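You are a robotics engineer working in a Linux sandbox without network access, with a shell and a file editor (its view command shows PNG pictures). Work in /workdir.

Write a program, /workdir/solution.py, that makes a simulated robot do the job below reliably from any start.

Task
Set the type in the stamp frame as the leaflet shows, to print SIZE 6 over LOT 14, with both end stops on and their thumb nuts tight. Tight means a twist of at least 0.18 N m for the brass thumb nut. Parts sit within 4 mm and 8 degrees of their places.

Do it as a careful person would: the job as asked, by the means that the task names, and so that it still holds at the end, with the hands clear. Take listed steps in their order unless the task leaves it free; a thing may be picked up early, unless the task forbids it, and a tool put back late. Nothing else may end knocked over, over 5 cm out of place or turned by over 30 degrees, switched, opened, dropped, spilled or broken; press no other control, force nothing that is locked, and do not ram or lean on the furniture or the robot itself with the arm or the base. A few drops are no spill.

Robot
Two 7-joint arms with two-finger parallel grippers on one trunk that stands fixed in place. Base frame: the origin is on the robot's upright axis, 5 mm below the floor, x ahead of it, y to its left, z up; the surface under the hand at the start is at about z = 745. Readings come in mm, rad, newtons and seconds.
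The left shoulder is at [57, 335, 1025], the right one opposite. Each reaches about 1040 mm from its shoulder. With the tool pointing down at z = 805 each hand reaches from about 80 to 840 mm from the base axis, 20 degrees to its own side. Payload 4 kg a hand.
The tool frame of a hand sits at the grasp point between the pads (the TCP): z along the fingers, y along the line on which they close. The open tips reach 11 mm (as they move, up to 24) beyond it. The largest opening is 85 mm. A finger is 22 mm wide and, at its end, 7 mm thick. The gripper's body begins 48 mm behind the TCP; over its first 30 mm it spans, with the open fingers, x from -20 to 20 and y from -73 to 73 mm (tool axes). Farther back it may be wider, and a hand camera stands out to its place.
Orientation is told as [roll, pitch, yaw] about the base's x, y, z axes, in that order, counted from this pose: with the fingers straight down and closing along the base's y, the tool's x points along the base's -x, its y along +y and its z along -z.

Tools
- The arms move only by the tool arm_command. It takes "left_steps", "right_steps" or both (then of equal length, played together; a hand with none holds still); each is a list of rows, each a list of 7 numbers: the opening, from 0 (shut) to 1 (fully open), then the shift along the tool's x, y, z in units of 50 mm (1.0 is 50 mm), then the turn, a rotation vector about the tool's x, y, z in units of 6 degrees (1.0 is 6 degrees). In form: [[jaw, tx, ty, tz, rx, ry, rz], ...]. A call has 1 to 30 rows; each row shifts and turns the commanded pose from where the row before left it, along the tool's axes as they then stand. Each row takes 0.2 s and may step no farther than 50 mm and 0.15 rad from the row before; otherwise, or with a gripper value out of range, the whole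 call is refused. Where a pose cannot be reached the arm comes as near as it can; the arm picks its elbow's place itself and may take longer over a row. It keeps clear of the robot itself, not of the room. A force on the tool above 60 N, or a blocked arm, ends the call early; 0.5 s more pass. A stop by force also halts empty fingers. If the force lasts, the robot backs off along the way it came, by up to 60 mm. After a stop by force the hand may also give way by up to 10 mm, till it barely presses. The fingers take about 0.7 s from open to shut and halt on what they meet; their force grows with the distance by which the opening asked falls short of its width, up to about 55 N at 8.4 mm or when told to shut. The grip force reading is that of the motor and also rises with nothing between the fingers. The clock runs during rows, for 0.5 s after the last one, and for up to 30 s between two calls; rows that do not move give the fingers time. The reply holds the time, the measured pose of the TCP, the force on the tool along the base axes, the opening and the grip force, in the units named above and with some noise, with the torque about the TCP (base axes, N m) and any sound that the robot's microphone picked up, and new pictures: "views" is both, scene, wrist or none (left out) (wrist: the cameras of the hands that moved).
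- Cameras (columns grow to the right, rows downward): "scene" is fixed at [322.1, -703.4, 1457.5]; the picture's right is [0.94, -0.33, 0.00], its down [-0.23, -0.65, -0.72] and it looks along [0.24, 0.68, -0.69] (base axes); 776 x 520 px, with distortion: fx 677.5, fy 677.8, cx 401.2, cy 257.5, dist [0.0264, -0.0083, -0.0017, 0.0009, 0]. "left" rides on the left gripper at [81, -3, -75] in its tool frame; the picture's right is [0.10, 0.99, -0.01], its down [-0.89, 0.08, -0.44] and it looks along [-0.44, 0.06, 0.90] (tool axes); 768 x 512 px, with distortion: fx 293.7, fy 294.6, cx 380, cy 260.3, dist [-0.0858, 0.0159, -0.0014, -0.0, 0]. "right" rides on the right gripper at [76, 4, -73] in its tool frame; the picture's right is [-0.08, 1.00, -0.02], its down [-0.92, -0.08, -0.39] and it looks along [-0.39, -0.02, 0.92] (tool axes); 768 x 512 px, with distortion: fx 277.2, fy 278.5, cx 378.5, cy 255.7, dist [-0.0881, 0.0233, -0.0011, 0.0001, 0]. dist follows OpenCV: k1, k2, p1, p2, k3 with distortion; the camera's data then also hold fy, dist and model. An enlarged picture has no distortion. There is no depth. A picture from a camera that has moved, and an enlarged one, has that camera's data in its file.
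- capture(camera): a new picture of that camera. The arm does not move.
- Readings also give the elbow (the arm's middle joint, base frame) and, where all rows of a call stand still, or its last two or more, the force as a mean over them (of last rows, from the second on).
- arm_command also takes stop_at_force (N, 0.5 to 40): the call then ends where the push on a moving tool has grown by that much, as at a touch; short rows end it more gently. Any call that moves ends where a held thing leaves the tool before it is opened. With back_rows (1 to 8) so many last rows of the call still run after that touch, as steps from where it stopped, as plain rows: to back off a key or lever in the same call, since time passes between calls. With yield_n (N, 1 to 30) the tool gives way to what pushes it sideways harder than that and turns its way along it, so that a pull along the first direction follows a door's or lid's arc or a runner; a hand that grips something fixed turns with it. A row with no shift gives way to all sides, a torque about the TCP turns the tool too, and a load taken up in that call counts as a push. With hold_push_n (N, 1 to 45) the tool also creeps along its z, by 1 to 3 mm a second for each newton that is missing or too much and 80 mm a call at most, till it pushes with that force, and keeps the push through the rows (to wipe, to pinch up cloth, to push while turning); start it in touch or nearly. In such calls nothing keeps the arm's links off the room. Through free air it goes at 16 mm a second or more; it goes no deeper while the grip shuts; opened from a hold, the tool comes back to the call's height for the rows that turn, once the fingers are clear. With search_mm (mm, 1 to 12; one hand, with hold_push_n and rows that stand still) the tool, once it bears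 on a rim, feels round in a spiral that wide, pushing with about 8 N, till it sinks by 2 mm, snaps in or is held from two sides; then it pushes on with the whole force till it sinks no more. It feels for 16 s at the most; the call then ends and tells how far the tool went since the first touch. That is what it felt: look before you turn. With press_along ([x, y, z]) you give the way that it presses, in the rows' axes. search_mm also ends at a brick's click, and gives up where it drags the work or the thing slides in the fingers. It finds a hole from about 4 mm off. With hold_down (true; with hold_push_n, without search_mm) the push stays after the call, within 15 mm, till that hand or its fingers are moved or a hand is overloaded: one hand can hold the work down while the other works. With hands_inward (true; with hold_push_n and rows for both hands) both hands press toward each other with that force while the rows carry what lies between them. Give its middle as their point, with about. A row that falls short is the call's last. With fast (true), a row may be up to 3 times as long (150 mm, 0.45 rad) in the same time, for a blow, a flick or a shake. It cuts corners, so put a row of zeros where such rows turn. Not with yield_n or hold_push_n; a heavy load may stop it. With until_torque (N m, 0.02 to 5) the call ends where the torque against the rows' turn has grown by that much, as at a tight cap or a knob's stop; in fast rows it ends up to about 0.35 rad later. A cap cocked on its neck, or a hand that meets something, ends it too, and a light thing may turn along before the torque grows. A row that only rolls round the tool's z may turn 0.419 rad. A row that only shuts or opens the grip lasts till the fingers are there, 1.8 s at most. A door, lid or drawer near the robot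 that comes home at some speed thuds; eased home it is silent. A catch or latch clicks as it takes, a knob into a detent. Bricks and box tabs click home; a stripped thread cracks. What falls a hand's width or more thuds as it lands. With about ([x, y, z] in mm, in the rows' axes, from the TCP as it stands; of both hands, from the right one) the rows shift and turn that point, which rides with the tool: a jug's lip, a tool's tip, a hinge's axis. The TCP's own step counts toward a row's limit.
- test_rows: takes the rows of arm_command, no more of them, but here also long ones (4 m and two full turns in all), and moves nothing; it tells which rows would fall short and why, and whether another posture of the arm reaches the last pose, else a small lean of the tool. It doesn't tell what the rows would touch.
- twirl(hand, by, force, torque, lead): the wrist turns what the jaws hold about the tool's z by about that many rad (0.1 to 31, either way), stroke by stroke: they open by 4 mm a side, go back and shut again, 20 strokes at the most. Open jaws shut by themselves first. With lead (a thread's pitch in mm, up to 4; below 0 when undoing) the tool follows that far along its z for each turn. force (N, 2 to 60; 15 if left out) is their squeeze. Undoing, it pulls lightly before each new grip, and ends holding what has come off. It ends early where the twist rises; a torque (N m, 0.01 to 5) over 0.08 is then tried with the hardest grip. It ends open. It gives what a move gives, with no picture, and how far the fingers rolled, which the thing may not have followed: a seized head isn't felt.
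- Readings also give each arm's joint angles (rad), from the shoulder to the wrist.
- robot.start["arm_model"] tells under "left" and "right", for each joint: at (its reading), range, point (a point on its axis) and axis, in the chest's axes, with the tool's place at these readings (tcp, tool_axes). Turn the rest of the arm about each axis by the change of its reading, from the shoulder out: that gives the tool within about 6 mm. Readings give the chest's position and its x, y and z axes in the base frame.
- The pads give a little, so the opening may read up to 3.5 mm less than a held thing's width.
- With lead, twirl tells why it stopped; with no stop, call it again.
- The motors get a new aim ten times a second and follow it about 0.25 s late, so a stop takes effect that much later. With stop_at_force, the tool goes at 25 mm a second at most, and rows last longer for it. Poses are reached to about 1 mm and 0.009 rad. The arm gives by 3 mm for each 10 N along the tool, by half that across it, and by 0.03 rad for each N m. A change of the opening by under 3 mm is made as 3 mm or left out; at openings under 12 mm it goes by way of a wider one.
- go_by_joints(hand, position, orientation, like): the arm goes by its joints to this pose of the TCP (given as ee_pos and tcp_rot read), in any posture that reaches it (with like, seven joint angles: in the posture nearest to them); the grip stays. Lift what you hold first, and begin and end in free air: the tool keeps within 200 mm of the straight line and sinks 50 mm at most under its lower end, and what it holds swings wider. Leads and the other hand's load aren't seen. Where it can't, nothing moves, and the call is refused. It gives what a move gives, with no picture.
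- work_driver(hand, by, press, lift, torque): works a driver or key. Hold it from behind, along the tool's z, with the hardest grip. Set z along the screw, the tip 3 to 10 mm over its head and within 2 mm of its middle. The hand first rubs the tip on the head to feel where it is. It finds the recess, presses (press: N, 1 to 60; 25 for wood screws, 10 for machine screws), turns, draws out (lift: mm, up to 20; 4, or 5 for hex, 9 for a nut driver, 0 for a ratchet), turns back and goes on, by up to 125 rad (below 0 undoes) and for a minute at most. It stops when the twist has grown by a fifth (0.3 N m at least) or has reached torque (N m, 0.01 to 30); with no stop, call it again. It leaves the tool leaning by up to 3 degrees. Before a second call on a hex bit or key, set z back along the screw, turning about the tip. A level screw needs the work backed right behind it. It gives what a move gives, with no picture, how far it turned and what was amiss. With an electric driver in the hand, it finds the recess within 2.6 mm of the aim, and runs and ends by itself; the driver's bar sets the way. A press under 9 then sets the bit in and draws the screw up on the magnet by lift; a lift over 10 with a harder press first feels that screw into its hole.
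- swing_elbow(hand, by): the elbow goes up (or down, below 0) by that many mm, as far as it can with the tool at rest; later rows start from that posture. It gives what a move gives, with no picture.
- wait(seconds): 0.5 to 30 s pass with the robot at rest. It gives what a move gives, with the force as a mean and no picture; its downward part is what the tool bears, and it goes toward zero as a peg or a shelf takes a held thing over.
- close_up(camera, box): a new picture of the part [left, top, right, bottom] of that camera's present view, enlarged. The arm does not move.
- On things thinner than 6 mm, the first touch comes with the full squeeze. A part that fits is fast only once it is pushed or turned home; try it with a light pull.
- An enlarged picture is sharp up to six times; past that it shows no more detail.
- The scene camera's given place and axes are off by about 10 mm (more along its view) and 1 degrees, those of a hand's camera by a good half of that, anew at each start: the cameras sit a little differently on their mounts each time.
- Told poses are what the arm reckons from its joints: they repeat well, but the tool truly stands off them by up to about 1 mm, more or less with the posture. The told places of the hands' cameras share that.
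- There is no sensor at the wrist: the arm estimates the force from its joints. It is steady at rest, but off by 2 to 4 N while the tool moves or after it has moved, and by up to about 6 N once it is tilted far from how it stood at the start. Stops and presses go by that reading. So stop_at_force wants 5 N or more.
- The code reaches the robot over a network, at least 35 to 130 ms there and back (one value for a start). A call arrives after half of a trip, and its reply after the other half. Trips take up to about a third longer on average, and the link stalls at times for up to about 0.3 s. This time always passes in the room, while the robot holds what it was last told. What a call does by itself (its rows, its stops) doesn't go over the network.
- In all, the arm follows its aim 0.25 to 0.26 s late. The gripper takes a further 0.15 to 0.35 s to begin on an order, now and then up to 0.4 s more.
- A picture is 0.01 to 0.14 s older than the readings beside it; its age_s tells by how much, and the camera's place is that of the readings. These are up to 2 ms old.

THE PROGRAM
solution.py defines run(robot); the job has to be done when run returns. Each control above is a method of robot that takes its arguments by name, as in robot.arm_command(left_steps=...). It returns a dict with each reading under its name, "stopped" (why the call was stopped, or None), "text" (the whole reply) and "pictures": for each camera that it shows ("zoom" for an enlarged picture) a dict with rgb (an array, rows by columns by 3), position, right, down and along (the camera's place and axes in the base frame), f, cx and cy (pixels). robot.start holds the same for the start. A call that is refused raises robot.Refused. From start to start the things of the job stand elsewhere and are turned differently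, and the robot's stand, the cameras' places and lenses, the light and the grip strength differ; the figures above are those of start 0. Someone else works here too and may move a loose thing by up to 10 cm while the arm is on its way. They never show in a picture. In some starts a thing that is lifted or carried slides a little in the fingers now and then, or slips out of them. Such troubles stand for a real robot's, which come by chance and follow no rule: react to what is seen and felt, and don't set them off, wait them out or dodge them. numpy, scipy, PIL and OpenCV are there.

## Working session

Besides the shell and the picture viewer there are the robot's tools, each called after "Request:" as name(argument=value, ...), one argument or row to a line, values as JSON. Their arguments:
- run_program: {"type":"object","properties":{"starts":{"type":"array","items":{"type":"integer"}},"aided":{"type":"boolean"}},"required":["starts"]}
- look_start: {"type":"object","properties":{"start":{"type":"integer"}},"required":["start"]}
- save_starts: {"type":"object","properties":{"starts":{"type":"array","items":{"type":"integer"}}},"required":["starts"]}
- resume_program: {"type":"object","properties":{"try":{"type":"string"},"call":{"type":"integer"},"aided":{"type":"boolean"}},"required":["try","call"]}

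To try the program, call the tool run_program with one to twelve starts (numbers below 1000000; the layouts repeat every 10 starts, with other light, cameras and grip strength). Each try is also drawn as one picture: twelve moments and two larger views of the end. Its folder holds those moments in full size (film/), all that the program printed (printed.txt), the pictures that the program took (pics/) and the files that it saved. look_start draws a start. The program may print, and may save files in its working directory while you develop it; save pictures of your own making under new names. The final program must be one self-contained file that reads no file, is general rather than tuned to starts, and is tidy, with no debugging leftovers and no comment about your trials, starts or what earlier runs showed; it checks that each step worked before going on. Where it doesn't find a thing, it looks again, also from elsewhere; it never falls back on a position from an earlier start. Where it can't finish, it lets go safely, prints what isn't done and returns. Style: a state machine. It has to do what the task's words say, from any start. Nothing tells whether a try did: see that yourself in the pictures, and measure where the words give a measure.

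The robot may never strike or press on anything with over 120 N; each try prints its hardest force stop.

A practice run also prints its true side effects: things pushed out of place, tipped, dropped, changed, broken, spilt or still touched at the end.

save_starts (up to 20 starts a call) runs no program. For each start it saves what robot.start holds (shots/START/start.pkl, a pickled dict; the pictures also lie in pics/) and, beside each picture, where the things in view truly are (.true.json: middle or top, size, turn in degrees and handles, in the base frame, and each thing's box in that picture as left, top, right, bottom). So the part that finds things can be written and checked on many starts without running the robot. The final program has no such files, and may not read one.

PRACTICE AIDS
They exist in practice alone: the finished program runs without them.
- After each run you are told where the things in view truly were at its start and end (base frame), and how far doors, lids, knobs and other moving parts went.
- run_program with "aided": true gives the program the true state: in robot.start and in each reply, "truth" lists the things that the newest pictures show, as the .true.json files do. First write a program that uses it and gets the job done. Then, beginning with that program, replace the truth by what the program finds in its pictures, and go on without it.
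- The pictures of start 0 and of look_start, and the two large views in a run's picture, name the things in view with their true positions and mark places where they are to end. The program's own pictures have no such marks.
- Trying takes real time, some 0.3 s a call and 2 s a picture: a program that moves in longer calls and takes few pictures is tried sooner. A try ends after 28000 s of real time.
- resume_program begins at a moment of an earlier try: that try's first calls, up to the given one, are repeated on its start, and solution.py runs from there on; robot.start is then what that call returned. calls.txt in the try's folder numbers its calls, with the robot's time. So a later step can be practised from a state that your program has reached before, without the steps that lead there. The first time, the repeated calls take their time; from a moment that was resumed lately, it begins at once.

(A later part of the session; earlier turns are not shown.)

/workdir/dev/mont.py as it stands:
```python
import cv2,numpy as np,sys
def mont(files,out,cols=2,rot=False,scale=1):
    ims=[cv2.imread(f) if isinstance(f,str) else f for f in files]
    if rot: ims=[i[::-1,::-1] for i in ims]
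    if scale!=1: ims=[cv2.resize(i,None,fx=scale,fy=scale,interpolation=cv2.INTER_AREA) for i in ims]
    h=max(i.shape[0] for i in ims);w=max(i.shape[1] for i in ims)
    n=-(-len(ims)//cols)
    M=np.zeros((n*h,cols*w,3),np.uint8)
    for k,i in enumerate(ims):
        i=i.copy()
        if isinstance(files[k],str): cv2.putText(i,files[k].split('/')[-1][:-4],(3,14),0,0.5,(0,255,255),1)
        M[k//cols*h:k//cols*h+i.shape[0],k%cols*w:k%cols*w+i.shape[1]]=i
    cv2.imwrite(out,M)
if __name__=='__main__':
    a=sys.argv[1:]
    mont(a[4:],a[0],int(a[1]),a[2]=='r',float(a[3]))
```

```bash
cd /workdir; cut -c1-900 runs/003_start0/printed.txt; ls runs/003_start0/pics | grep png | tr '\n' ' '
```

```text
move left [ 350  450 1050] err [-1.1 -0.3  0.2] [-0.003 -0.003 -0.   ] t 1.8 F [-0.5, -0.2, 1.6] w 85.1 0.1 q [-1.571, 0.527, -1.742, 1.798, 0.522, 1.454, 2.883]
move right [ 600 -100  950] err [-0.1 -0.8  1.1] [0. 0. 0.] t 3.8 F [0.4, 0.9, 0.3] w 85.1 0.0 q [0.133, 0.81, -0.607, 1.068, 0.435, 1.379, 2.475]
4.8 [599.8, -100.8, 950.8] [0.0, 0.0, 0.0] [0.3, 0.8, 0.3]
6.0 [599.8, -100.8, 950.8] [0.0, 0.0, 0.0] [0.4, 0.8, 0.4]
7.0 [599.8, -100.8, 950.8] [0.0, 0.0, 0.0] [0.3, 0.8, 0.3]
0 8.6 [600.1, -99.8, 949.7] [0.0, 0.0, 0.0] [-0.3, 0.6, 0.8]
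0 9.4 [600.1, -99.8, 949.9] [0.0, 0.0, 0.0] [-0.3, 0.7, 0.7]
1 10.2 [599.4, -98.4, 949.9] [0.0, 0.0, 0.0] [-0.7, 0.3, 0.7]
1 11.0 [599.9, -97.6, 949.9] [0.0, 0.0, 0.0] [-0.7, 0.2, 0.6]
1 11.8 [600.0, -97.6, 949.8] [0.0, 0.0, 0.0] [-0.8, 0.1, 0.7]
1 12.6 [599.4, -95.9, 950.0] [0.0, 0.0, 0.0] [-0.6, -0.2, 0.7]
-1 13.4 [600.1, -97.3, 950.2] [0.0, 0.0, 0.0] [0.0, 0.4, 0.3]
-1 14.3 [600.1, -98.2, 950.2] [0.0, 0.0, 0.0] [0.5, 0.5, 0.5]
-1 15.1 [599.5, -99.1, 950.4] [0.0, 0.0, 0.0] [0.7, 0.9, 0.6]
-1 15.9 [599.4, -99.1, 950.5] [0.0, 0.0, 0.0] [0.7, 0.9, 0.5]
0.3 16.7 [599.5, -99.1, 950.4] [0.0, 0.0, 0.0] [0.5, 0.8, -0.1]
0.3 17.5 [599.5, -99.2, 950.5] [0.0, 0.0, 0.0] [0.5, 0.7, -0.2]
0.3 18.5 [599.5, -99.2, 950.5] [0.0, 0.0, 0.0] [0.5, 0.7, -0.1]
0.3 19.3 [599.5, -99.2, 950.5] [0.0, 0.0, 0.0] [0.4, 0.8, -0.3]
10 20.1 [600.2, -88.8, 950.3] [-0.002, 0.0, 0.0] [0.3, 0.6, -1.3]
-10 20.9 [599.7, -98.2, 950.5] [0.002, 0.0, 0.0] [0.9, 0.8, -0.6]
t: 20.9
left_ee_pos: [349.2, 449.8, 1049.8]
left_tcp_rot: [0.002, 0.0, -0.002]
left_ft_force: [0.3, 0.2, 0.5]
left_wrist_torque: [0.09, -0.13, 0.02]
left_width: 85.1
left_gripper_force: 0.0
left_joint angles: [-1.562, 0.525, -1.735, 1.796, 0.522, 1.457, 2.882]
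left_elbow: [48.9, 535.8, 1392.2]
right_ee_pos: [599.7, -98.2, 950.5]
right_tcp_rot: [0.002, 0.0, 0.0]
right_ft_force: [0.9, 0.8, -0.6]
right_wrist_torque: [-0.18, -0.14, -0.08]
right_width: 85.1
right_gripper_force: 0.0
right_joint angles: [0.136, 0.813, -0.607, 1.065, 0.435, 1.381, 2.471]
right_elbow: [360.8, -294.9, 1316.9]
right joints allow a turn about the tool's z of: [6.283, -0.698]
chest position: [-0.1, -0.1, 1024.7]
chest axes: [[1.0, 0.0, 0.0], [0.0, 1.0, 0.0], [0.0, 0.0, 1.0]]
every row is in reach ['stopped', 'text', 'every row is in reach', 'truth', 'pictures']
{'stopped': None, 'text': 'right hand would fall short: row 3, 4, 5, 6, 7, 8 (row 3: joint 6, 7 at its end (1 is at the shoulder); short by 1.0 mm and 0.541 rad; another posture of the arm reaches the last pose)', 'right hand would fall short': 'row 3, 4, 5, 6, 7, 8 (row 3: joint 6, 7 at its end (1 is at the shoulder); short by 1.0 mm and 0.541 rad; another posture of the arm reaches the last pose)', 'pictures': {}}
move right [606.6  10.6 902.7] err [ -0.8 -10.    3.6] [ 0.    -0.024  0.   ] t 22.9 F [-0.8, 0.5, 2.0] w 85.1 0.3 q [0.459, 1.295, -0.557, 0.106, 0.396, 1.993, 2.58]
move right [520.3  10.6 906.1] err [ 0.4  0.1 -0.3] [ 0.002  0.002 -0.002] t 25.7 F [0.9, 1.0, -0.4] w 85.1 0.0 q [0.463, 0.654, -0.463, 1.527, 0.644, 0.897, 1.948]
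move right [562.3   8.  910.9] err [-0.9  0.9 -0.5] [-0.006 -0.002  0.002] t 27.9 F [-1.1, 0.1, -0.4] w 85.1 0.1 q [0.398, 0.86, -0.452, 1.051, 0.356, 1.302, 1.84]
move right [563.   15.1 910.9] err [ 0.5 -0.9  0.1] [ 0.001  0.001 -0.001] t 31.2 F [0.9, -0.2, 0.6] w 85.1 0.0 q [0.305, 0.934, -0.731, 1.018, 0.578, 1.374, 3.018]
move right [559.4  17.7 910.9] err [ 2.  -1.8  0.7] [ 0.002 -0.    -0.411] t 33.3 F [0.4, 0.6, 0.2] w 85.1 0.0 q [0.192, 1.374, -1.84, 1.018, 1.541, 1.899, 3.06]
move right [559.4 -39.6 901.6] err [-0.3 50.2  9.3] [-0.35   0.067 -0.371] t 34.3 F [1.5, 0.8, 0.8] w 85.1 0.0 q [0.161, 1.424, -1.944, 1.103, 1.611, 1.923, 3.056]
move right [554.8  16.9 910.9] err [ 4.4 -6.5 -0.4] [ 0.046  0.01  -1.206] t 35.3 F [1.5, 1.0, 0.9] w 85.1 0.2 q [0.161, 1.424, -1.943, 1.101, 1.609, 1.925, 3.056]
move right [552.4  13.6 910.9] err [ 6.8 -3.2 -0.4] [ 0.043  0.028 -1.906] t 36.4 F [1.5, 1.0, 0.8] w 85.1 0.2 q [0.161, 1.424, -1.943, 1.101, 1.609, 1.925, 3.056]
000_left.png 000_right.png 000_scene.png 029_right.png 030_zoom.png 032_right.png 033_zoom.png 035_right.png 037_zoom.png 039_right.png 040_zoom.png 043_right.png 044_zoom.png 046_right.png 047_zoom.png 049_right.png 050_zoom.png 052_right.png 053_zoom.png 
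```

```bash
cd /workdir; P=runs/003_start0/pics; python3 dev/mont.py v/m.png 2 r 1 $P/030_zoom.png $P/033_zoom.png $P/037_zoom.png $P/044_zoom.png
```

```text
(no output)
```

View /workdir/v/m.png

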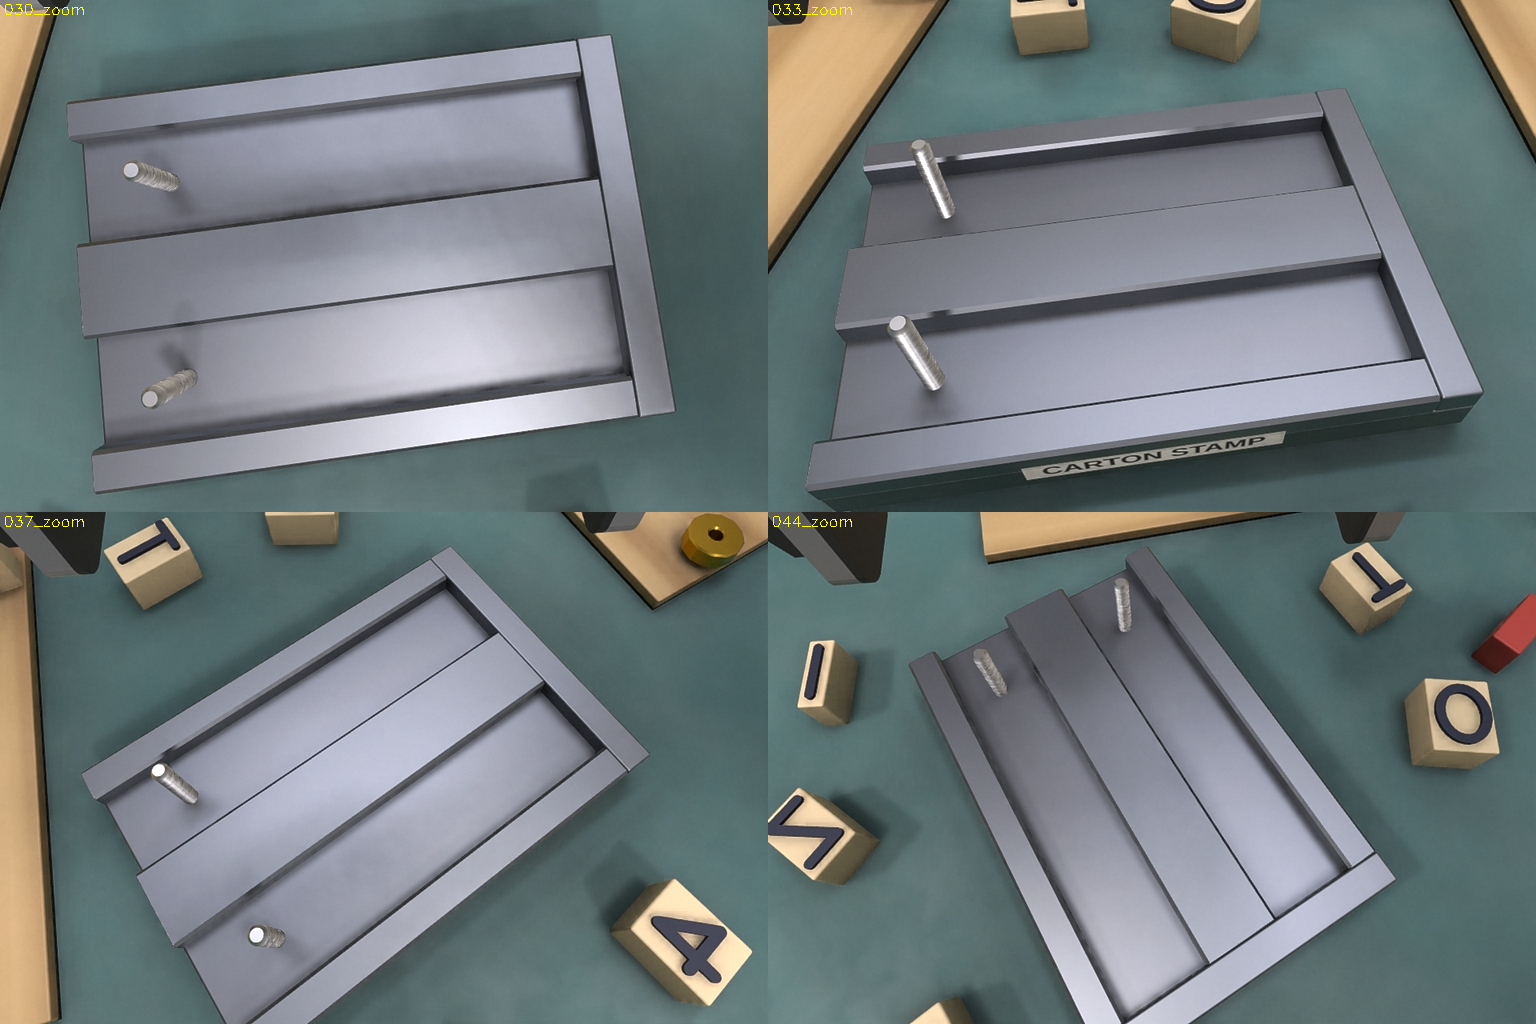

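```bash
cd /workdir; cat > dev/a_geom.py <<'E'
import itertools
from dataclasses import dataclass, field

import cv2
import numpy as np
from scipy import ndimage, optimize
from scipy.spatial.transform import Rotation

# ---------------------------------------------------------------- geometry

X, Y, Z = np.eye(3)
TOOL_DOWN = np.diag([-1.0, 1.0, -1.0])


def unit(v):
    return v / np.maximum(np.linalg.norm(v, axis=-1, keepdims=True), 1e-12)


def wrap(angle):
    return (angle + np.pi) % (2 * np.pi) - np.pi


def turn(vector):
    """Rotation matrix of a rotation vector."""
    return cv2.Rodrigues(np.asarray(vector, float))[0]


def turn_vector(matrix):
    return Rotation.from_matrix(matrix).as_rotvec()


def swing(a, b):
    """Rotation vector of the shortest turn from direction a to direction b."""
    axis = np.cross(a, b)
    return unit(axis) * np.arctan2(np.linalg.norm(axis), a @ b)


def pose(position=(0, 0, 0), rotation=np.eye(3)):
    T = np.eye(4)
    T[:3, :3], T[:3, 3] = rotation, position
    return T


def inverse(T):
    return pose(-T[:3, :3].T @ T[:3, 3], T[:3, :3].T)


def apply(T, points):
    return np.asarray(points, float) @ T[:3, :3].T + T[:3, 3]


def shifted(T, shift):
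    return pose(T[:3, 3] + shift, T[:3, :3])


def gap(A, B):
    """Distance and angle between two poses."""
    return (np.linalg.norm(A[:3, 3] - B[:3, 3]),
            np.linalg.norm(turn_vector(A[:3, :3].T @ B[:3, :3])))


E
cat > dev/b_view.py <<'E'
# ---------------------------------------------------------------- pictures

class View:
    """A picture with its camera model; `mount` corrects the camera's told pose."""

    def __init__(self, picture, mount=np.eye(4)):
        self.rgb = np.ascontiguousarray(picture["rgb"])
        self.size = np.array(self.rgb.shape[1::-1])
        self.focal = np.array([picture["f"], picture.get("fy", picture["f"])])
        self.centre = np.array([picture["cx"], picture["cy"]])
        self.dist = np.array(picture.get("dist", np.zeros(5)), float)
        axes = np.array([picture[name] for name in ("right", "down", "along")]).T
        self.told = pose(picture["position"], Rotation.from_matrix(axes).as_matrix())
        self.set_mount(mount)

    def set_mount(self, mount):
        self.pose = self.told @ mount
        self.eye = self.pose[:3, 3]

    def project(self, points):
        local = (np.asarray(points, float) - self.eye) @ self.pose[:3, :3]
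        flat = local[..., :2] / np.maximum(local[..., 2:], 1.0)
        x, y = flat[..., 0], flat[..., 1]
        k1, k2, p1, p2, k3 = self.dist
        r2 = np.minimum(x * x + y * y, 4.0)
        radial = 1 + r2 * (k1 + r2 * (k2 + r2 * k3))
        bent = np.stack([x * radial + 2 * p1 * x * y + p2 * (r2 + 2 * x * x),
                         y * radial + 2 * p2 * x * y + p1 * (r2 + 2 * y * y)], -1)
        return bent * self.focal + self.centre

    def local_rays(self, pixels):
        bent = (np.asarray(pixels, float).reshape(-1, 1, 2) - self.centre) / self.focal
        flat = cv2.undistortPointsIter(bent, np.eye(3), self.dist, None, None,
                                       (cv2.TERM_CRITERIA_COUNT, 30, 0)).reshape(-1, 2)
        return unit(np.c_[flat, np.ones(len(flat))])

    def rays(self, pixels):
        return self.local_rays(pixels) @ self.pose[:3, :3].T

    def on_level(self, pixels, z):
        rays = self.rays(pixels)
        return self.eye + rays * (z - self.eye[2]) / np.minimum(rays[:, 2:], -1e-3)


E
cat > dev/c_arm.py <<'E'
# ---------------------------------------------------------------- arms

class Arm:
    """One arm: its readings, its commanded pose and what it can reach."""

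    def __init__(self, robot, name):
        self.robot, self.name = robot, name
        self.side = 1.0 if name == "left" else -1.0
        self.mount = np.eye(4)
        self.read(robot.start)
        self.aim, self.opening = self.pose, 85.0
        model = robot.start["arm_model"][name]
        chest = pose(robot.start["chest position"], np.array(robot.start["chest axes"]).T)
        points, tcp = apply(chest, model["point"]), apply(chest, model["tcp"])
        self.shoulder, elbow, wrist = points[1], points[3], points[5]
        self.upper = np.linalg.norm(elbow - self.shoulder)
        self.fore = np.linalg.norm(wrist - elbow)
        self.hand = np.linalg.norm(tcp - wrist)
        self.roll_sign = np.sign(chest[:3, :3] @ model["axis"][6] @ self.pose[:3, 2])
        self.roll_zero = 0.0
        self.roll_zero = self.joints[6] - self.posture(self.pose, self.swivel())[2]

    def read(self, reply):
        rotation = Rotation.from_euler("xyz", reply[self.name + "_tcp_rot"]).as_matrix()
        self.pose = pose(reply[self.name + "_ee_pos"], rotation @ TOOL_DOWN)
        self.force = np.array(reply[self.name + "_ft_force"])
        self.width = reply[self.name + "_width"]
        self.joints = reply[self.name + "_joint angles"]
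        self.elbow = np.array(reply[self.name + "_elbow"])
        return reply

    def elbow_plane(self, T):
        wrist = T[:3, 3] - self.hand * T[:3, 2]
        along = unit(wrist - self.shoulder)
        outward = self.side * unit(np.cross(Z, along))
        return wrist, along, self.side * np.cross(along, outward), outward

    def swivel(self):
        _, _, up, outward = self.elbow_plane(self.pose)
        upper_arm = self.elbow - self.shoulder
        return np.arctan2(upper_arm @ outward, upper_arm @ up)

    def posture(self, T, swivel=0.4):
        """Spare reach, bend of the wrist and roll of the last joint with the tool at T."""
        wrist, along, up, outward = self.elbow_plane(T)
        span = np.linalg.norm(wrist - self.shoulder)
        ahead = (span ** 2 + self.upper ** 2 - self.fore ** 2) / (2 * span)
        aside = np.sqrt(max(self.upper ** 2 - ahead ** 2, 0.0))
        elbow = self.shoulder + ahead * along + aside * (np.cos(swivel) * up + np.sin(swivel) * outward)
        forearm = unit(wrist - elbow) @ T[:3, :3]
        roll = wrap(self.roll_zero - self.roll_sign * np.arctan2(forearm[1], forearm[0]))
        return self.upper + self.fore - span, np.arccos(forearm[2]), roll

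    def between(self, A, B, step, roll):
        """Poses from A to B, turning the way round that keeps the last joint in its range."""
        lean = swing(A[:3, 2], B[:3, 2])
        twist = turn_vector((turn(lean) @ A[:3, :3]).T @ B[:3, :3])[2]
        shift = B[:3, 3] - A[:3, 3]
        options = []
        for angle in (twist, twist - np.copysign(2 * np.pi, twist)):
            count = int(max(np.linalg.norm(shift) / step, np.hypot(np.linalg.norm(lean), angle) / 0.145)) + 1
            poses = [pose(A[:3, 3] + t * shift, turn(t * lean) @ A[:3, :3] @ turn(t * angle * Z))
                     for t in np.arange(1, count + 1) / count]
            end = np.unwrap([roll] + [self.posture(T, self.swivel())[2] for T in poses])[-1]
            options.append((abs(end) + 0.05 * abs(angle), poses, end))
            if abs(end) < 2.9:
                break
        return min(options, key=lambda option: option[0])[1:]

    def move(self, *targets, opening=None, step=45.0, rest=0, **options):
        if opening is not None:
            self.opening = opening
        poses, roll = [self.aim], self.joints[6]
        for target in targets:
            more, roll = self.between(poses[-1], target, step, roll)
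            poses += more
        poses += poses[-1:] * rest
        steps = [inverse(A) @ B for A, B in zip(poses, poses[1:])]
        rows = [[float(v) for v in (self.opening / 85.0, *S[:3, 3] / 50, *np.degrees(turn_vector(S[:3, :3])) / 6)]
                for S in steps]
        for first in range(0, len(rows), 30):
            reply = self.read(self.robot.arm_command(**{self.name + "_steps": rows[first:first + 30]}, **options))
            if reply["stopped"]:
                break
        distance, angle = gap(self.pose, poses[-1])
        self.aim = self.pose if reply["stopped"] or distance > 3 or angle > 0.02 else poses[-1]
        return reply


E
cat > dev/x_collect.py <<'E'
import time, json
def run(robot):
    arms={n:Arm(robot,n) for n in('left','right')}
    log=[]
    def mv(a,*T,**k):
        t=time.time(); r=a.move(*T,**k)
        print(a.name,np.round(T[-1][:3,3]),'gap',np.round(gap(a.pose,T[-1]),3),'q',a.joints,'swivel %.2f'%a.swivel(),'pred',np.round(a.posture(a.pose,a.swivel()),2),'t',r['t'],'real %.1f'%(time.time()-t),r['stopped'])
    def shot(a,tag):
        t=time.time(); r=robot.capture(camera=a.name); log.append(dict(tag=tag,hand=a.name,tool=a.pose.tolist(),width=a.width,truth=r['truth'],pos=list(r['pictures'][a.name]['position'])))
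    def tool(a,x,y,z,yaw,lean=0):
        return pose([x,y*a.side,z],turn(Z*yaw*a.side)@turn(Y*lean)@TOOL_DOWN)
    for a in arms.values(): mv(a,tool(a,330,430,1030,0.8))
    for a in arms.values():
        for v in [(430,330,990,0.0,0.2),(680,330,990,0.0,0.1),(680,90,990,-0.3,0.0),(430,70,970,-0.3,-0.25),(560,40,990,1.5,0.0),(660,220,990,3.0,0.0),(560,380,990,4.4,0.0)]:
            mv(a,tool(a,*v),rest=1); shot(a,'survey')
        mv(a,tool(a,330,430,1030,0.8))
    th={}
    for l in log:
        for t in l['truth']: th[(t['name'],tuple(np.round(np.array(t['centre'])/30)))]=t
    rng=np.random.default_rng(int(robot.start['left_ee_pos'][0]*10))
    for a in arms.values():
        for t in sorted(th.values(),key=lambda t:t['centre'][1]):
            c=np.array(t['centre'])
            if (c[1]-20)*a.side<0 and t['name']!='stamp frame': continue
            if not any(k in t['name'] for k in('block','spacer','stop','nut','frame')): continue
            az=np.arctan2(c[1]-a.shoulder[1],c[0]-a.shoulder[0])
            for yaw,hgt in ((0.1,110),(rng.uniform(0.8,1.3),75)):
                for lean in np.arange(0,0.8,0.05):
                    R=turn(Z*az)@turn(-Y*lean)@turn(Z*yaw*a.side)@TOOL_DOWN
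                    T=pose(c-R[:,2]*(hgt+(30 if t['name']=='stamp frame' else 0)),R)
                    if a.posture(T)[0]>20: break
                mv(a,T,rest=1); shot(a,t['name'])
        mv(a,shifted(a.aim,Z*80),tool(a,330,430,1030,0.8))
    json.dump(log,open('log.json','w'))
E
cat dev/a_geom.py dev/b_view.py dev/c_arm.py dev/x_collect.py > solution.py
```

```text
(no output)
```

Request:
run_program(
  starts=[0],
  aided=true,
)

```text
start 0: the program ran to its end; ended at 149 s after 102 calls; force stops 0; side effects: none; picture: runs/004_start0/film.png
truly, at the start (base frame, mm): stamp frame middle [558.0, 12.0, 770.0], turned -88.0 degrees; letter s block middle [678.0, -339.0, 765.0], turned 113.0 degrees; letter i block middle [456.0, 116.0, 757.0], turned 155.0 degrees; letter z block middle [433.0, 49.0, 757.0], turned 27.0 degrees; letter e block middle [799.0, 149.0, 757.0], turned 173.0 degrees; wide spacer middle [836.0, 228.0, 755.0], turned 87.0 degrees; figure six block middle [411.0, -153.0, 757.0], turned 68.0 degrees; letter l block middle [737.0, 110.0, 765.0], turned -10.0 degrees; letter o block middle [689.0, -36.0, 757.0], turned 147.0 degrees; letter t block middle [699.0, 39.0, 757.0], turned -177.0 degrees; narrow spacer middle [746.0, -15.0, 755.0], turned 106.0 degrees; figure one block middle [711.0, 269.0, 765.0], turned 42.0 degrees; figure four block middle [444.0, -46.0, 757.0], turned -81.0 degrees; end stop middle [775.0, 281.0, 762.0], turned 8.0 degrees; end stop middle [497.0, -342.0, 755.0], turned -90.0 degrees; brass thumb nut middle [751.0, 182.0, 758.0], turned -99.0 degrees
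truly, at the end (base frame, mm): stamp frame middle [558.0, 12.0, 770.0], turned -88.0 degrees; letter s block middle [678.0, -339.0, 765.0], turned 113.0 degrees; letter i block middle [456.0, 116.0, 757.0], turned 155.0 degrees; letter e block middle [799.0, 149.0, 757.0], turned 173.0 degrees; wide spacer middle [836.0, 228.0, 755.0], turned 87.0 degrees; figure six block middle [411.0, -153.0, 757.0], turned 68.0 degrees; letter l block middle [737.0, 110.0, 765.0], turned -10.0 degrees; letter o block middle [689.0, -36.0, 757.0], turned 147.0 degrees; letter t block middle [699.0, 39.0, 757.0], turned -177.0 degrees; narrow spacer middle [746.0, -15.0, 755.0], turned 106.0 degrees; figure one block middle [711.0, 269.0, 765.0], turned 42.0 degrees; figure four block middle [444.0, -46.0, 757.0], turned -81.0 degrees; end stop middle [775.0, 281.0, 762.0], turned 8.0 degrees; end stop middle [497.0, -342.0, 755.0], turned -90.0 degrees; brass thumb nut middle [751.0, 182.0, 758.0], turned -99.0 degrees; brass thumb nut middle [562.0, -183.0, 758.0], turned 154.0 degrees
one
left [ 330.  430. 1030.] gap [1.245 0.008] q [-1.096, -0.002, -0.719, 1.92, -0.009, 1.218, 2.726] swivel -0.01 pred [309.35   1.22   2.72] t 110.0 real 1.7 None
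right [ 497. -342.  865.] gap [0.906 0.003] q [-0.202, 0.539, -0.248, 1.799, 0.169, 0.826, 2.897] swivel 0.14 pred [272.11   0.83   2.89] t 112.8 real 1.4 None
right [ 497. -342.  830.] gap [0.616 0.004] q [-0.052, 0.581, -0.03, 1.841, 0.021, 0.721, 2.194] swivel 0.03 pred [282.12   0.72   2.18] t 114.9 real 1.0 None
right [ 678. -339.  875.] gap [0.539 0.002] q [-0.12, 0.895, -0.241, 1.042, 0.197, 1.227, 2.937] swivel 0.21 pred [96.17  1.23  2.94] t 117.1 real 0.9 None
right [ 678. -339.  840.] gap [0.539 0.006] q [-0.012, 0.915, 0.01, 1.089, -0.009, 1.141, 2.039] swivel 0.01 pred [103.44   1.14   2.04] t 119.6 real 1.1 None
right [ 411. -153.  867.] gap [1.319 0.004] q [0.152, 0.478, -0.435, 1.941, 0.284, 0.78, 2.775] swivel 0.22 pred [311.73   0.79   2.77] t 122.7 real 1.4 None
right [ 411. -153.  832.] gap [1.118 0.004] q [0.38, 0.513, -0.115, 1.981, 0.093, 0.656, 1.902] swivel 0.07 pred [320.37   0.66   1.89] t 125.2 real 1.1 None
right [444. -46. 867.] gap [1.01  0.006] q [0.347, 0.644, -0.457, 1.646, 0.34, 0.934, 2.752] swivel 0.29 pred [229.13   0.95   2.75] t 127.9 real 1.2 None
right [444. -46. 832.] gap [0.906 0.003] q [0.536, 0.656, -0.152, 1.689, 0.126, 0.808, 1.847] swivel 0.11 pred [238.88   0.81   1.84] t 130.5 real 1.1 None
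right [689. -36. 867.] gap [0.781 0.002] q [0.365, 1.159, -0.339, 0.503, 0.309, 1.506, 2.962] swivel 0.36 pred [20.56  1.53  2.97] t 132.9 real 1.0 None
right [689. -36. 832.] gap [0.316 0.006] q [0.382, 1.169, -0.216, 0.574, 0.201, 1.414, 2.103] swivel 0.24 pred [27.49  1.43  2.11] t 135.2 real 1.0 None
right [731. -22. 864.] gap [0.515 0.004] q [0.349, 1.155, -0.347, 0.536, 0.332, 1.333, 2.95] swivel 0.36 pred [23.92  1.35  2.96] t 137.6 real 1.0 None
right [736. -20. 829.] gap [0.702 0.003] q [0.38, 1.183, -0.208, 0.56, 0.206, 1.26, 2.0] swivel 0.24 pred [26.1   1.28  2.  ] t 139.9 real 1.0 None
right [558.  12. 910.] gap [0.872 0.004] q [0.407, 0.857, -0.442, 1.054, 0.339, 1.295, 2.845] swivel 0.37 pred [96.33  1.31  2.85] t 143.4 real 1.5 None
right [558.  12. 875.] gap [1.153 0.004] q [0.48, 0.866, -0.26, 1.107, 0.211, 1.196, 2.103] swivel 0.22 pred [105.36   1.21   2.1 ] t 145.5 real 0.9 None
right [ 330. -430. 1030.] gap [1.435 0.007] q [-0.325, -0.019, 0.037, 1.937, -0.002, 1.229, 2.698] swivel 0.00 pred [310.07   1.23   2.7 ] t 149.0 real 1.5 None
```

```bash
cd /workdir; cut -c1-200 runs/004_start0/printed.txt | head -40; ls runs/004_start0/; df -h . | tail -1
```

```text
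left [ 330.  430. 1030.] gap [0.3   0.008] q [-1.522, 0.012, -1.141, 1.911, 0.003, 1.223, 2.716] swivel -0.01 pred [308.12   1.23   2.71] t 1.8 real 0.9 None
right [ 330. -430. 1030.] gap [0.837 0.003] q [-0.742, -0.007, -0.377, 1.923, -0.005, 1.227, 2.709] swivel -0.01 pred [309.36   1.23   2.71] t 4.8 real 1.4 None
left [430. 330. 990.] gap [0.64  0.005] q [-0.709, 0.611, -1.152, 1.611, 0.468, 1.475, 2.623] swivel 0.66 pred [223.88   1.48   2.62] t 6.8 real 1.0 None
left [680. 330. 990.] gap [0.583 0.003] q [-0.195, 1.035, -0.906, 0.552, 0.728, 1.826, 2.902] swivel 0.85 pred [26.97  1.85  2.91] t 9.0 real 1.0 None
left [680.  90. 990.] gap [0.632 0.006] q [0.23, 1.086, -0.902, 0.389, 0.787, 1.796, 2.897] swivel 0.90 pred [11.05  1.83  2.92] t 11.9 real 1.2 None
left [430.  70. 970.] gap [1.281 0.007] q [-0.11, 0.499, -1.127, 1.815, 0.724, 0.998, 2.142] swivel 0.54 pred [277.79   1.01   2.14] t 15.1 real 1.4 None
left [560.  40. 990.] gap [0.424 0.006] q [0.271, 0.763, -0.586, 1.016, 0.396, 1.468, 0.874] swivel 0.46 pred [89.51  1.48  0.88] t 18.7 real 1.6 None
left [660. 220. 990.] gap [0.866 0.004] q [0.077, 0.803, -0.264, 0.848, 0.185, 1.51, -0.134] swivel 0.23 pred [61.72  1.52 -0.13] t 21.8 real 1.4 None
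left [560. 380. 990.] gap [0.99  0.006] q [-0.066, 0.501, 0.061, 1.377, -0.037, 1.265, -1.129] swivel -0.02 pred [161.09   1.27  -1.13] t 24.7 real 1.3 None
left [ 330.  430. 1030.] gap [0.943 0.004] q [-0.752, -0.014, -0.382, 1.927, -0.009, 1.223, 2.714] swivel -0.01 pred [309.14   1.22   2.71] t 30.5 real 2.6 None
right [ 430. -330.  990.] gap [0.374 0.001] q [-0.419, 0.417, -0.597, 1.621, 0.201, 1.375, 2.923] swivel 0.27 pred [226.2    1.38   2.92] t 33.2 real 1.4 None
right [ 680. -330.  990.] gap [0.943 0.003] q [-0.12, 0.97, -0.49, 0.557, 0.387, 1.768, 3.005] swivel 0.47 pred [28.85  1.77  3.01] t 35.4 real 0.9 None
right [680. -90. 990.] gap [1.049 0.004] q [0.283, 1.037, -0.501, 0.403, 0.435, 1.747, 2.964] swivel 0.52 pred [13.36  1.77  2.97] t 37.6 real 1.0 None
right [430. -70. 970.] gap [1.1   0.004] q [0.19, 0.333, -0.625, 1.824, 0.403, 0.855, 2.44] swivel 0.23 pred [278.65   0.87   2.44] t 40.9 real 1.4 None
right [560. -40. 990.] gap [1.404 0.004] q [0.436, 0.703, -0.19, 1.031, 0.124, 1.419, 1.035] swivel 0.15 pred [91.61  1.43  1.04] t 44.4 real 1.5 None
right [ 660. -220.  990.] gap [1.503 0.004] q [0.232, 0.784, 0.138, 0.866, -0.099, 1.499, 0.017] swivel -0.08 pred [6.443e+01 1.500e+00 2.000e-02] t 47.5 real 1.4 None
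right [ 560. -380.  990.] gap [0.632 0.006] q [0.201, 0.524, 0.501, 1.391, -0.257, 1.288, -0.946] swivel -0.27 pred [163.86   1.29  -0.95] t 50.5 real 1.3 None
right [ 330. -430. 1030.] gap [0.539 0.006] q [-0.298, -0.023, 0.065, 1.939, -0.003, 1.223, 2.707] swivel 0.00 pred [310.17   1.23   2.71] t 56.2 real 2.5 None
left [558.  12. 910.] gap [0.922 0.004] q [0.246, 0.89, -0.737, 1.117, 0.567, 1.325, 2.695] swivel 0.60 pred [108.67   1.34   2.7 ] t 60.0 real 2.0 None
left [558.  12. 875.] gap [1.122 0.003] q [0.349, 0.86, -0.461, 1.176, 0.374, 1.185, 1.627] swivel 0.38 pred [118.26   1.2    1.63] t 62.7 real 1.2 None
left [694.  41. 867.] gap [0.772 0.003] q [0.269, 1.143, -0.634, 0.628, 0.583, 1.429, 2.845] swivel 0.62 pred [32.98  1.45  2.86] t 65.2 real 1.1 None
left [696.  41. 832.] gap [1.415e+00 1.000e-03] q [0.297, 1.147, -0.466, 0.682, 0.438, 1.325, 1.855] swivel 0.47 pred [38.68  1.35  1.86] t 67.7 real 1.1 None
left [433.  49. 867.] gap [0.995 0.003] q [0.143, 0.724, -0.815, 1.686, 0.609, 1.0, 2.517] swivel 0.55 pred [240.42   1.02   2.52] t 70.6 real 1.2 None
left [433.  49. 832.] gap [0.781 0.007] q [0.293, 0.705, -0.55, 1.719, 0.466, 0.853, 1.74] swivel 0.37 pred [248.11   0.87   1.74] t 72.9 real 1.1 None
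left [732. 112. 875.] gap [0.86  0.006] q [0.173, 1.173, -0.654, 0.532, 0.599, 1.484, 2.871] swivel 0.65 pred [23.04  1.51  2.88] t 75.4 real 1.1 None
left [733. 111. 840.] gap [0.932 0.   ] q [0.188, 1.185, -0.529, 0.581, 0.497, 1.396, 2.053] swivel 0.53 pred [28.1   1.42  2.06] t 77.5 real 0.9 None
left [456. 116. 867.] gap [0.332 0.006] q [-0.028, 0.703, -0.831, 1.742, 0.616, 0.979, 2.503] swivel 0.54 pred [255.95   0.99   2.51] t 80.8 real 1.5 None
left [456. 116. 832.] gap [1.269 0.004] q [0.162, 0.665, -0.501, 1.785, 0.421, 0.799, 1.539] swivel 0.32 pred [265.91   0.81   1.54] t 83.3 real 1.1 None
left [778. 154. 865.] gap [1.264 0.004] q [0.059, 1.147, -0.679, 0.675, 0.656, 1.253, 2.815] swivel 0.65 pred [38.69  1.28  2.83] t 85.9 real 1.1 None
left [785. 153. 831.] gap [1.079 0.003] q [0.11, 1.168, -0.482, 0.667, 0.485, 1.178, 1.707] swivel 0.48 pred [37.63  1.2   1.71] t 88.6 real 1.3 None
left [746. 183. 868.] gap [1.792 0.007] q [0.058, 1.159, -0.646, 0.592, 0.59, 1.442, 2.859] swivel 0.63 pred [29.36  1.47  2.87] t 91.2 real 1.2 None
left [747. 183. 833.] gap [1.298 0.006] q [0.073, 1.185, -0.553, 0.621, 0.522, 1.372, 2.086] swivel 0.55 pred [32.73  1.39  2.09] t 93.3 real 1.0 None
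left [809. 232. 862.] gap [1.857 0.006] q [-0.04, 1.155, -0.651, 0.667, 0.649, 1.196, 2.82] swivel 0.63 pred [38.87  1.22  2.83] t 95.4 real 1.0 None
left [818. 231. 828.] gap [1.323 0.008] q [-0.01, 1.194, -0.527, 0.646, 0.536, 1.138, 2.107] swivel 0.52 pred [35.53  1.16  2.11] t 97.5 real 1.0 None
left [711. 269. 875.] gap [1.082 0.004] q [-0.131, 1.066, -0.695, 0.82, 0.6, 1.405, 2.782] swivel 0.64 pred [59.64  1.42  2.78] t 99.7 real 1.0 None
left [711. 269. 840.] gap [1.446 0.003] q [-0.087, 1.068, -0.522, 0.867, 0.471, 1.302, 1.976] swivel 0.48 pred [65.54  1.32  1.98] t 101.8 real 0.9 None
left [764. 282. 871.] gap [2.244 0.008] q [-0.106, 1.122, -0.654, 0.679, 0.607, 1.36, 2.829] swivel 0.63 pred [40.32  1.38  2.84] t 103.9 real 0.9 None
left [771. 281. 837.] gap [1.47  0.004] q [-0.035, 1.204, -0.475, 0.532, 0.452, 1.408, 1.824] swivel 0.49 pred [23.59  1.43  1.83] t 106.4 real 1.1 None
left [ 330.  430. 1030.] gap [1.245 0.008] q [-1.096, -0.002, -0.719, 1.92, -0.009, 1.218, 2.726] swivel -0.01 pred [309.35   1.22   2.72] t 110.0 real 1.7 None
right [ 497. -342.  865.] gap [0.906 0.003] q [-0.202, 0.539, -0.248, 1.799, 0.169, 0.826, 2.897] swivel 0.14 pred [272.11   0.83   2.89] t 112.8 real 1.4 None
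calls.txt
film
film.png
log.json
pics
printed.txt
solution.py
/dev/vda        252G  1.5G   80G   2% /
```

```bash
cd /workdir; P=runs/004_start0/pics; python3 dev/mont.py v/m.png 3 r 0.667 $(ls $P/*.png | sed -n 4,17p)
```

```text
(no output)
```

View /workdir/v/m.png

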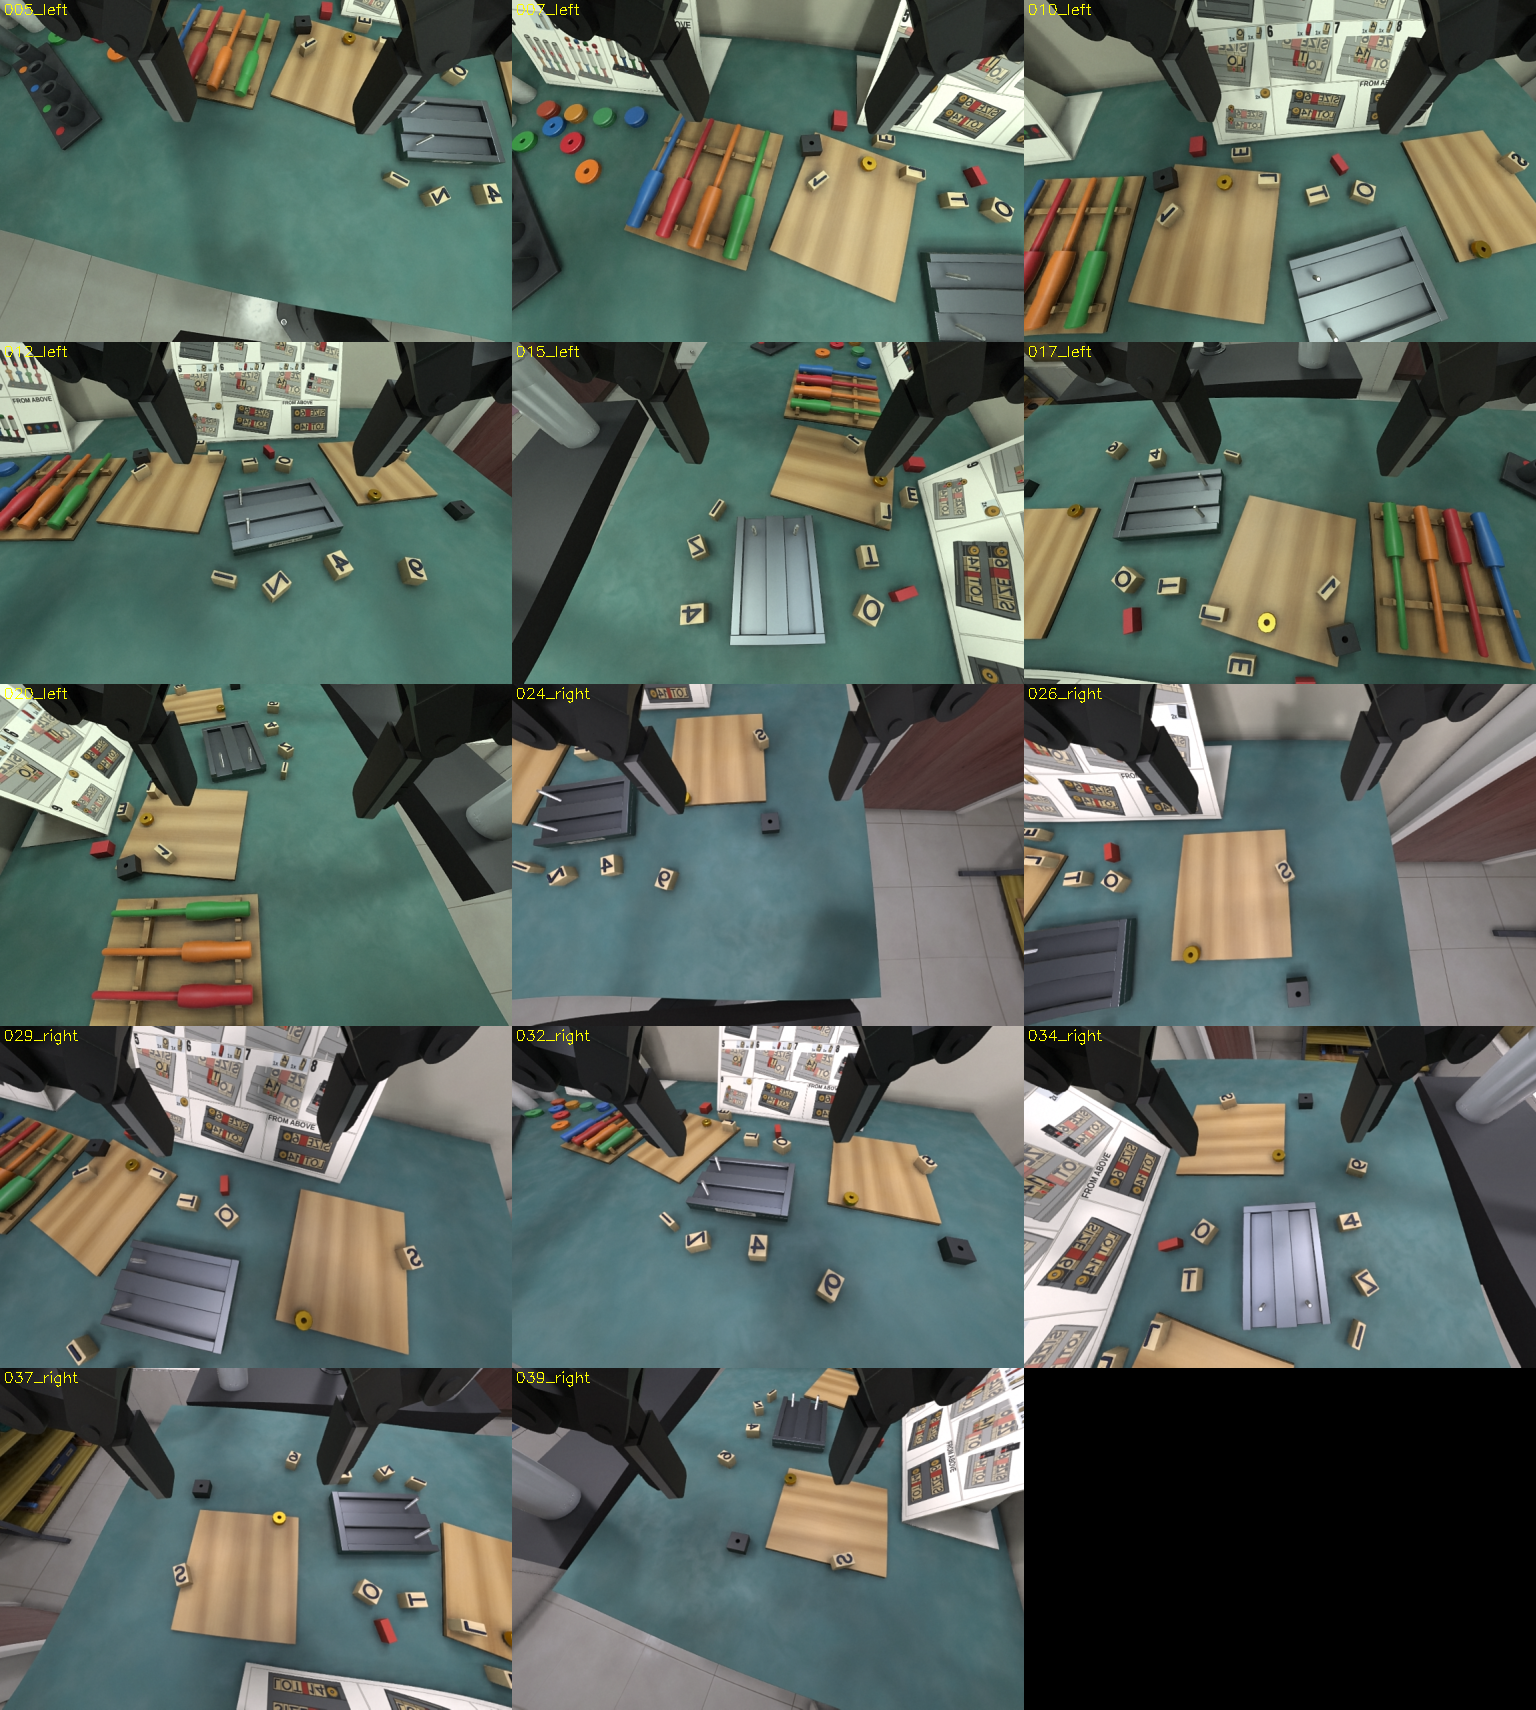

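```bash
cd /workdir; python3 - <<'E'
s=open('dev/x_collect.py').read()
s=s.replace("        print(a.name,np.round(T[-1]","        print(file=LOG,*(a.name,np.round(T[-1]").replace(",r['stopped'])\n",",r['stopped']))\n")
s=s.replace("    log=[]\n","    log=[]; LOG=open('moves.txt','w',buffering=1)\n")
s=s.replace("(430,330,990,0.0,0.2),(680,330,990,0.0,0.1),(680,90,990,-0.3,0.0),(430,70,970,-0.3,-0.25)","(500,300,970,0.15,0.15),(690,330,970,0.2,-0.1),(690,90,970,-0.15,-0.1),(430,70,950,-0.3,-0.25)")
s=s.replace("t['name']=='stamp frame' else 0))","t['name']=='stamp frame' else 0))")
open('dev/x_collect.py','w').write(s)
E
cat dev/a_geom.py dev/b_view.py dev/c_arm.py dev/x_collect.py > solution.py
```

```text
(no output)
```

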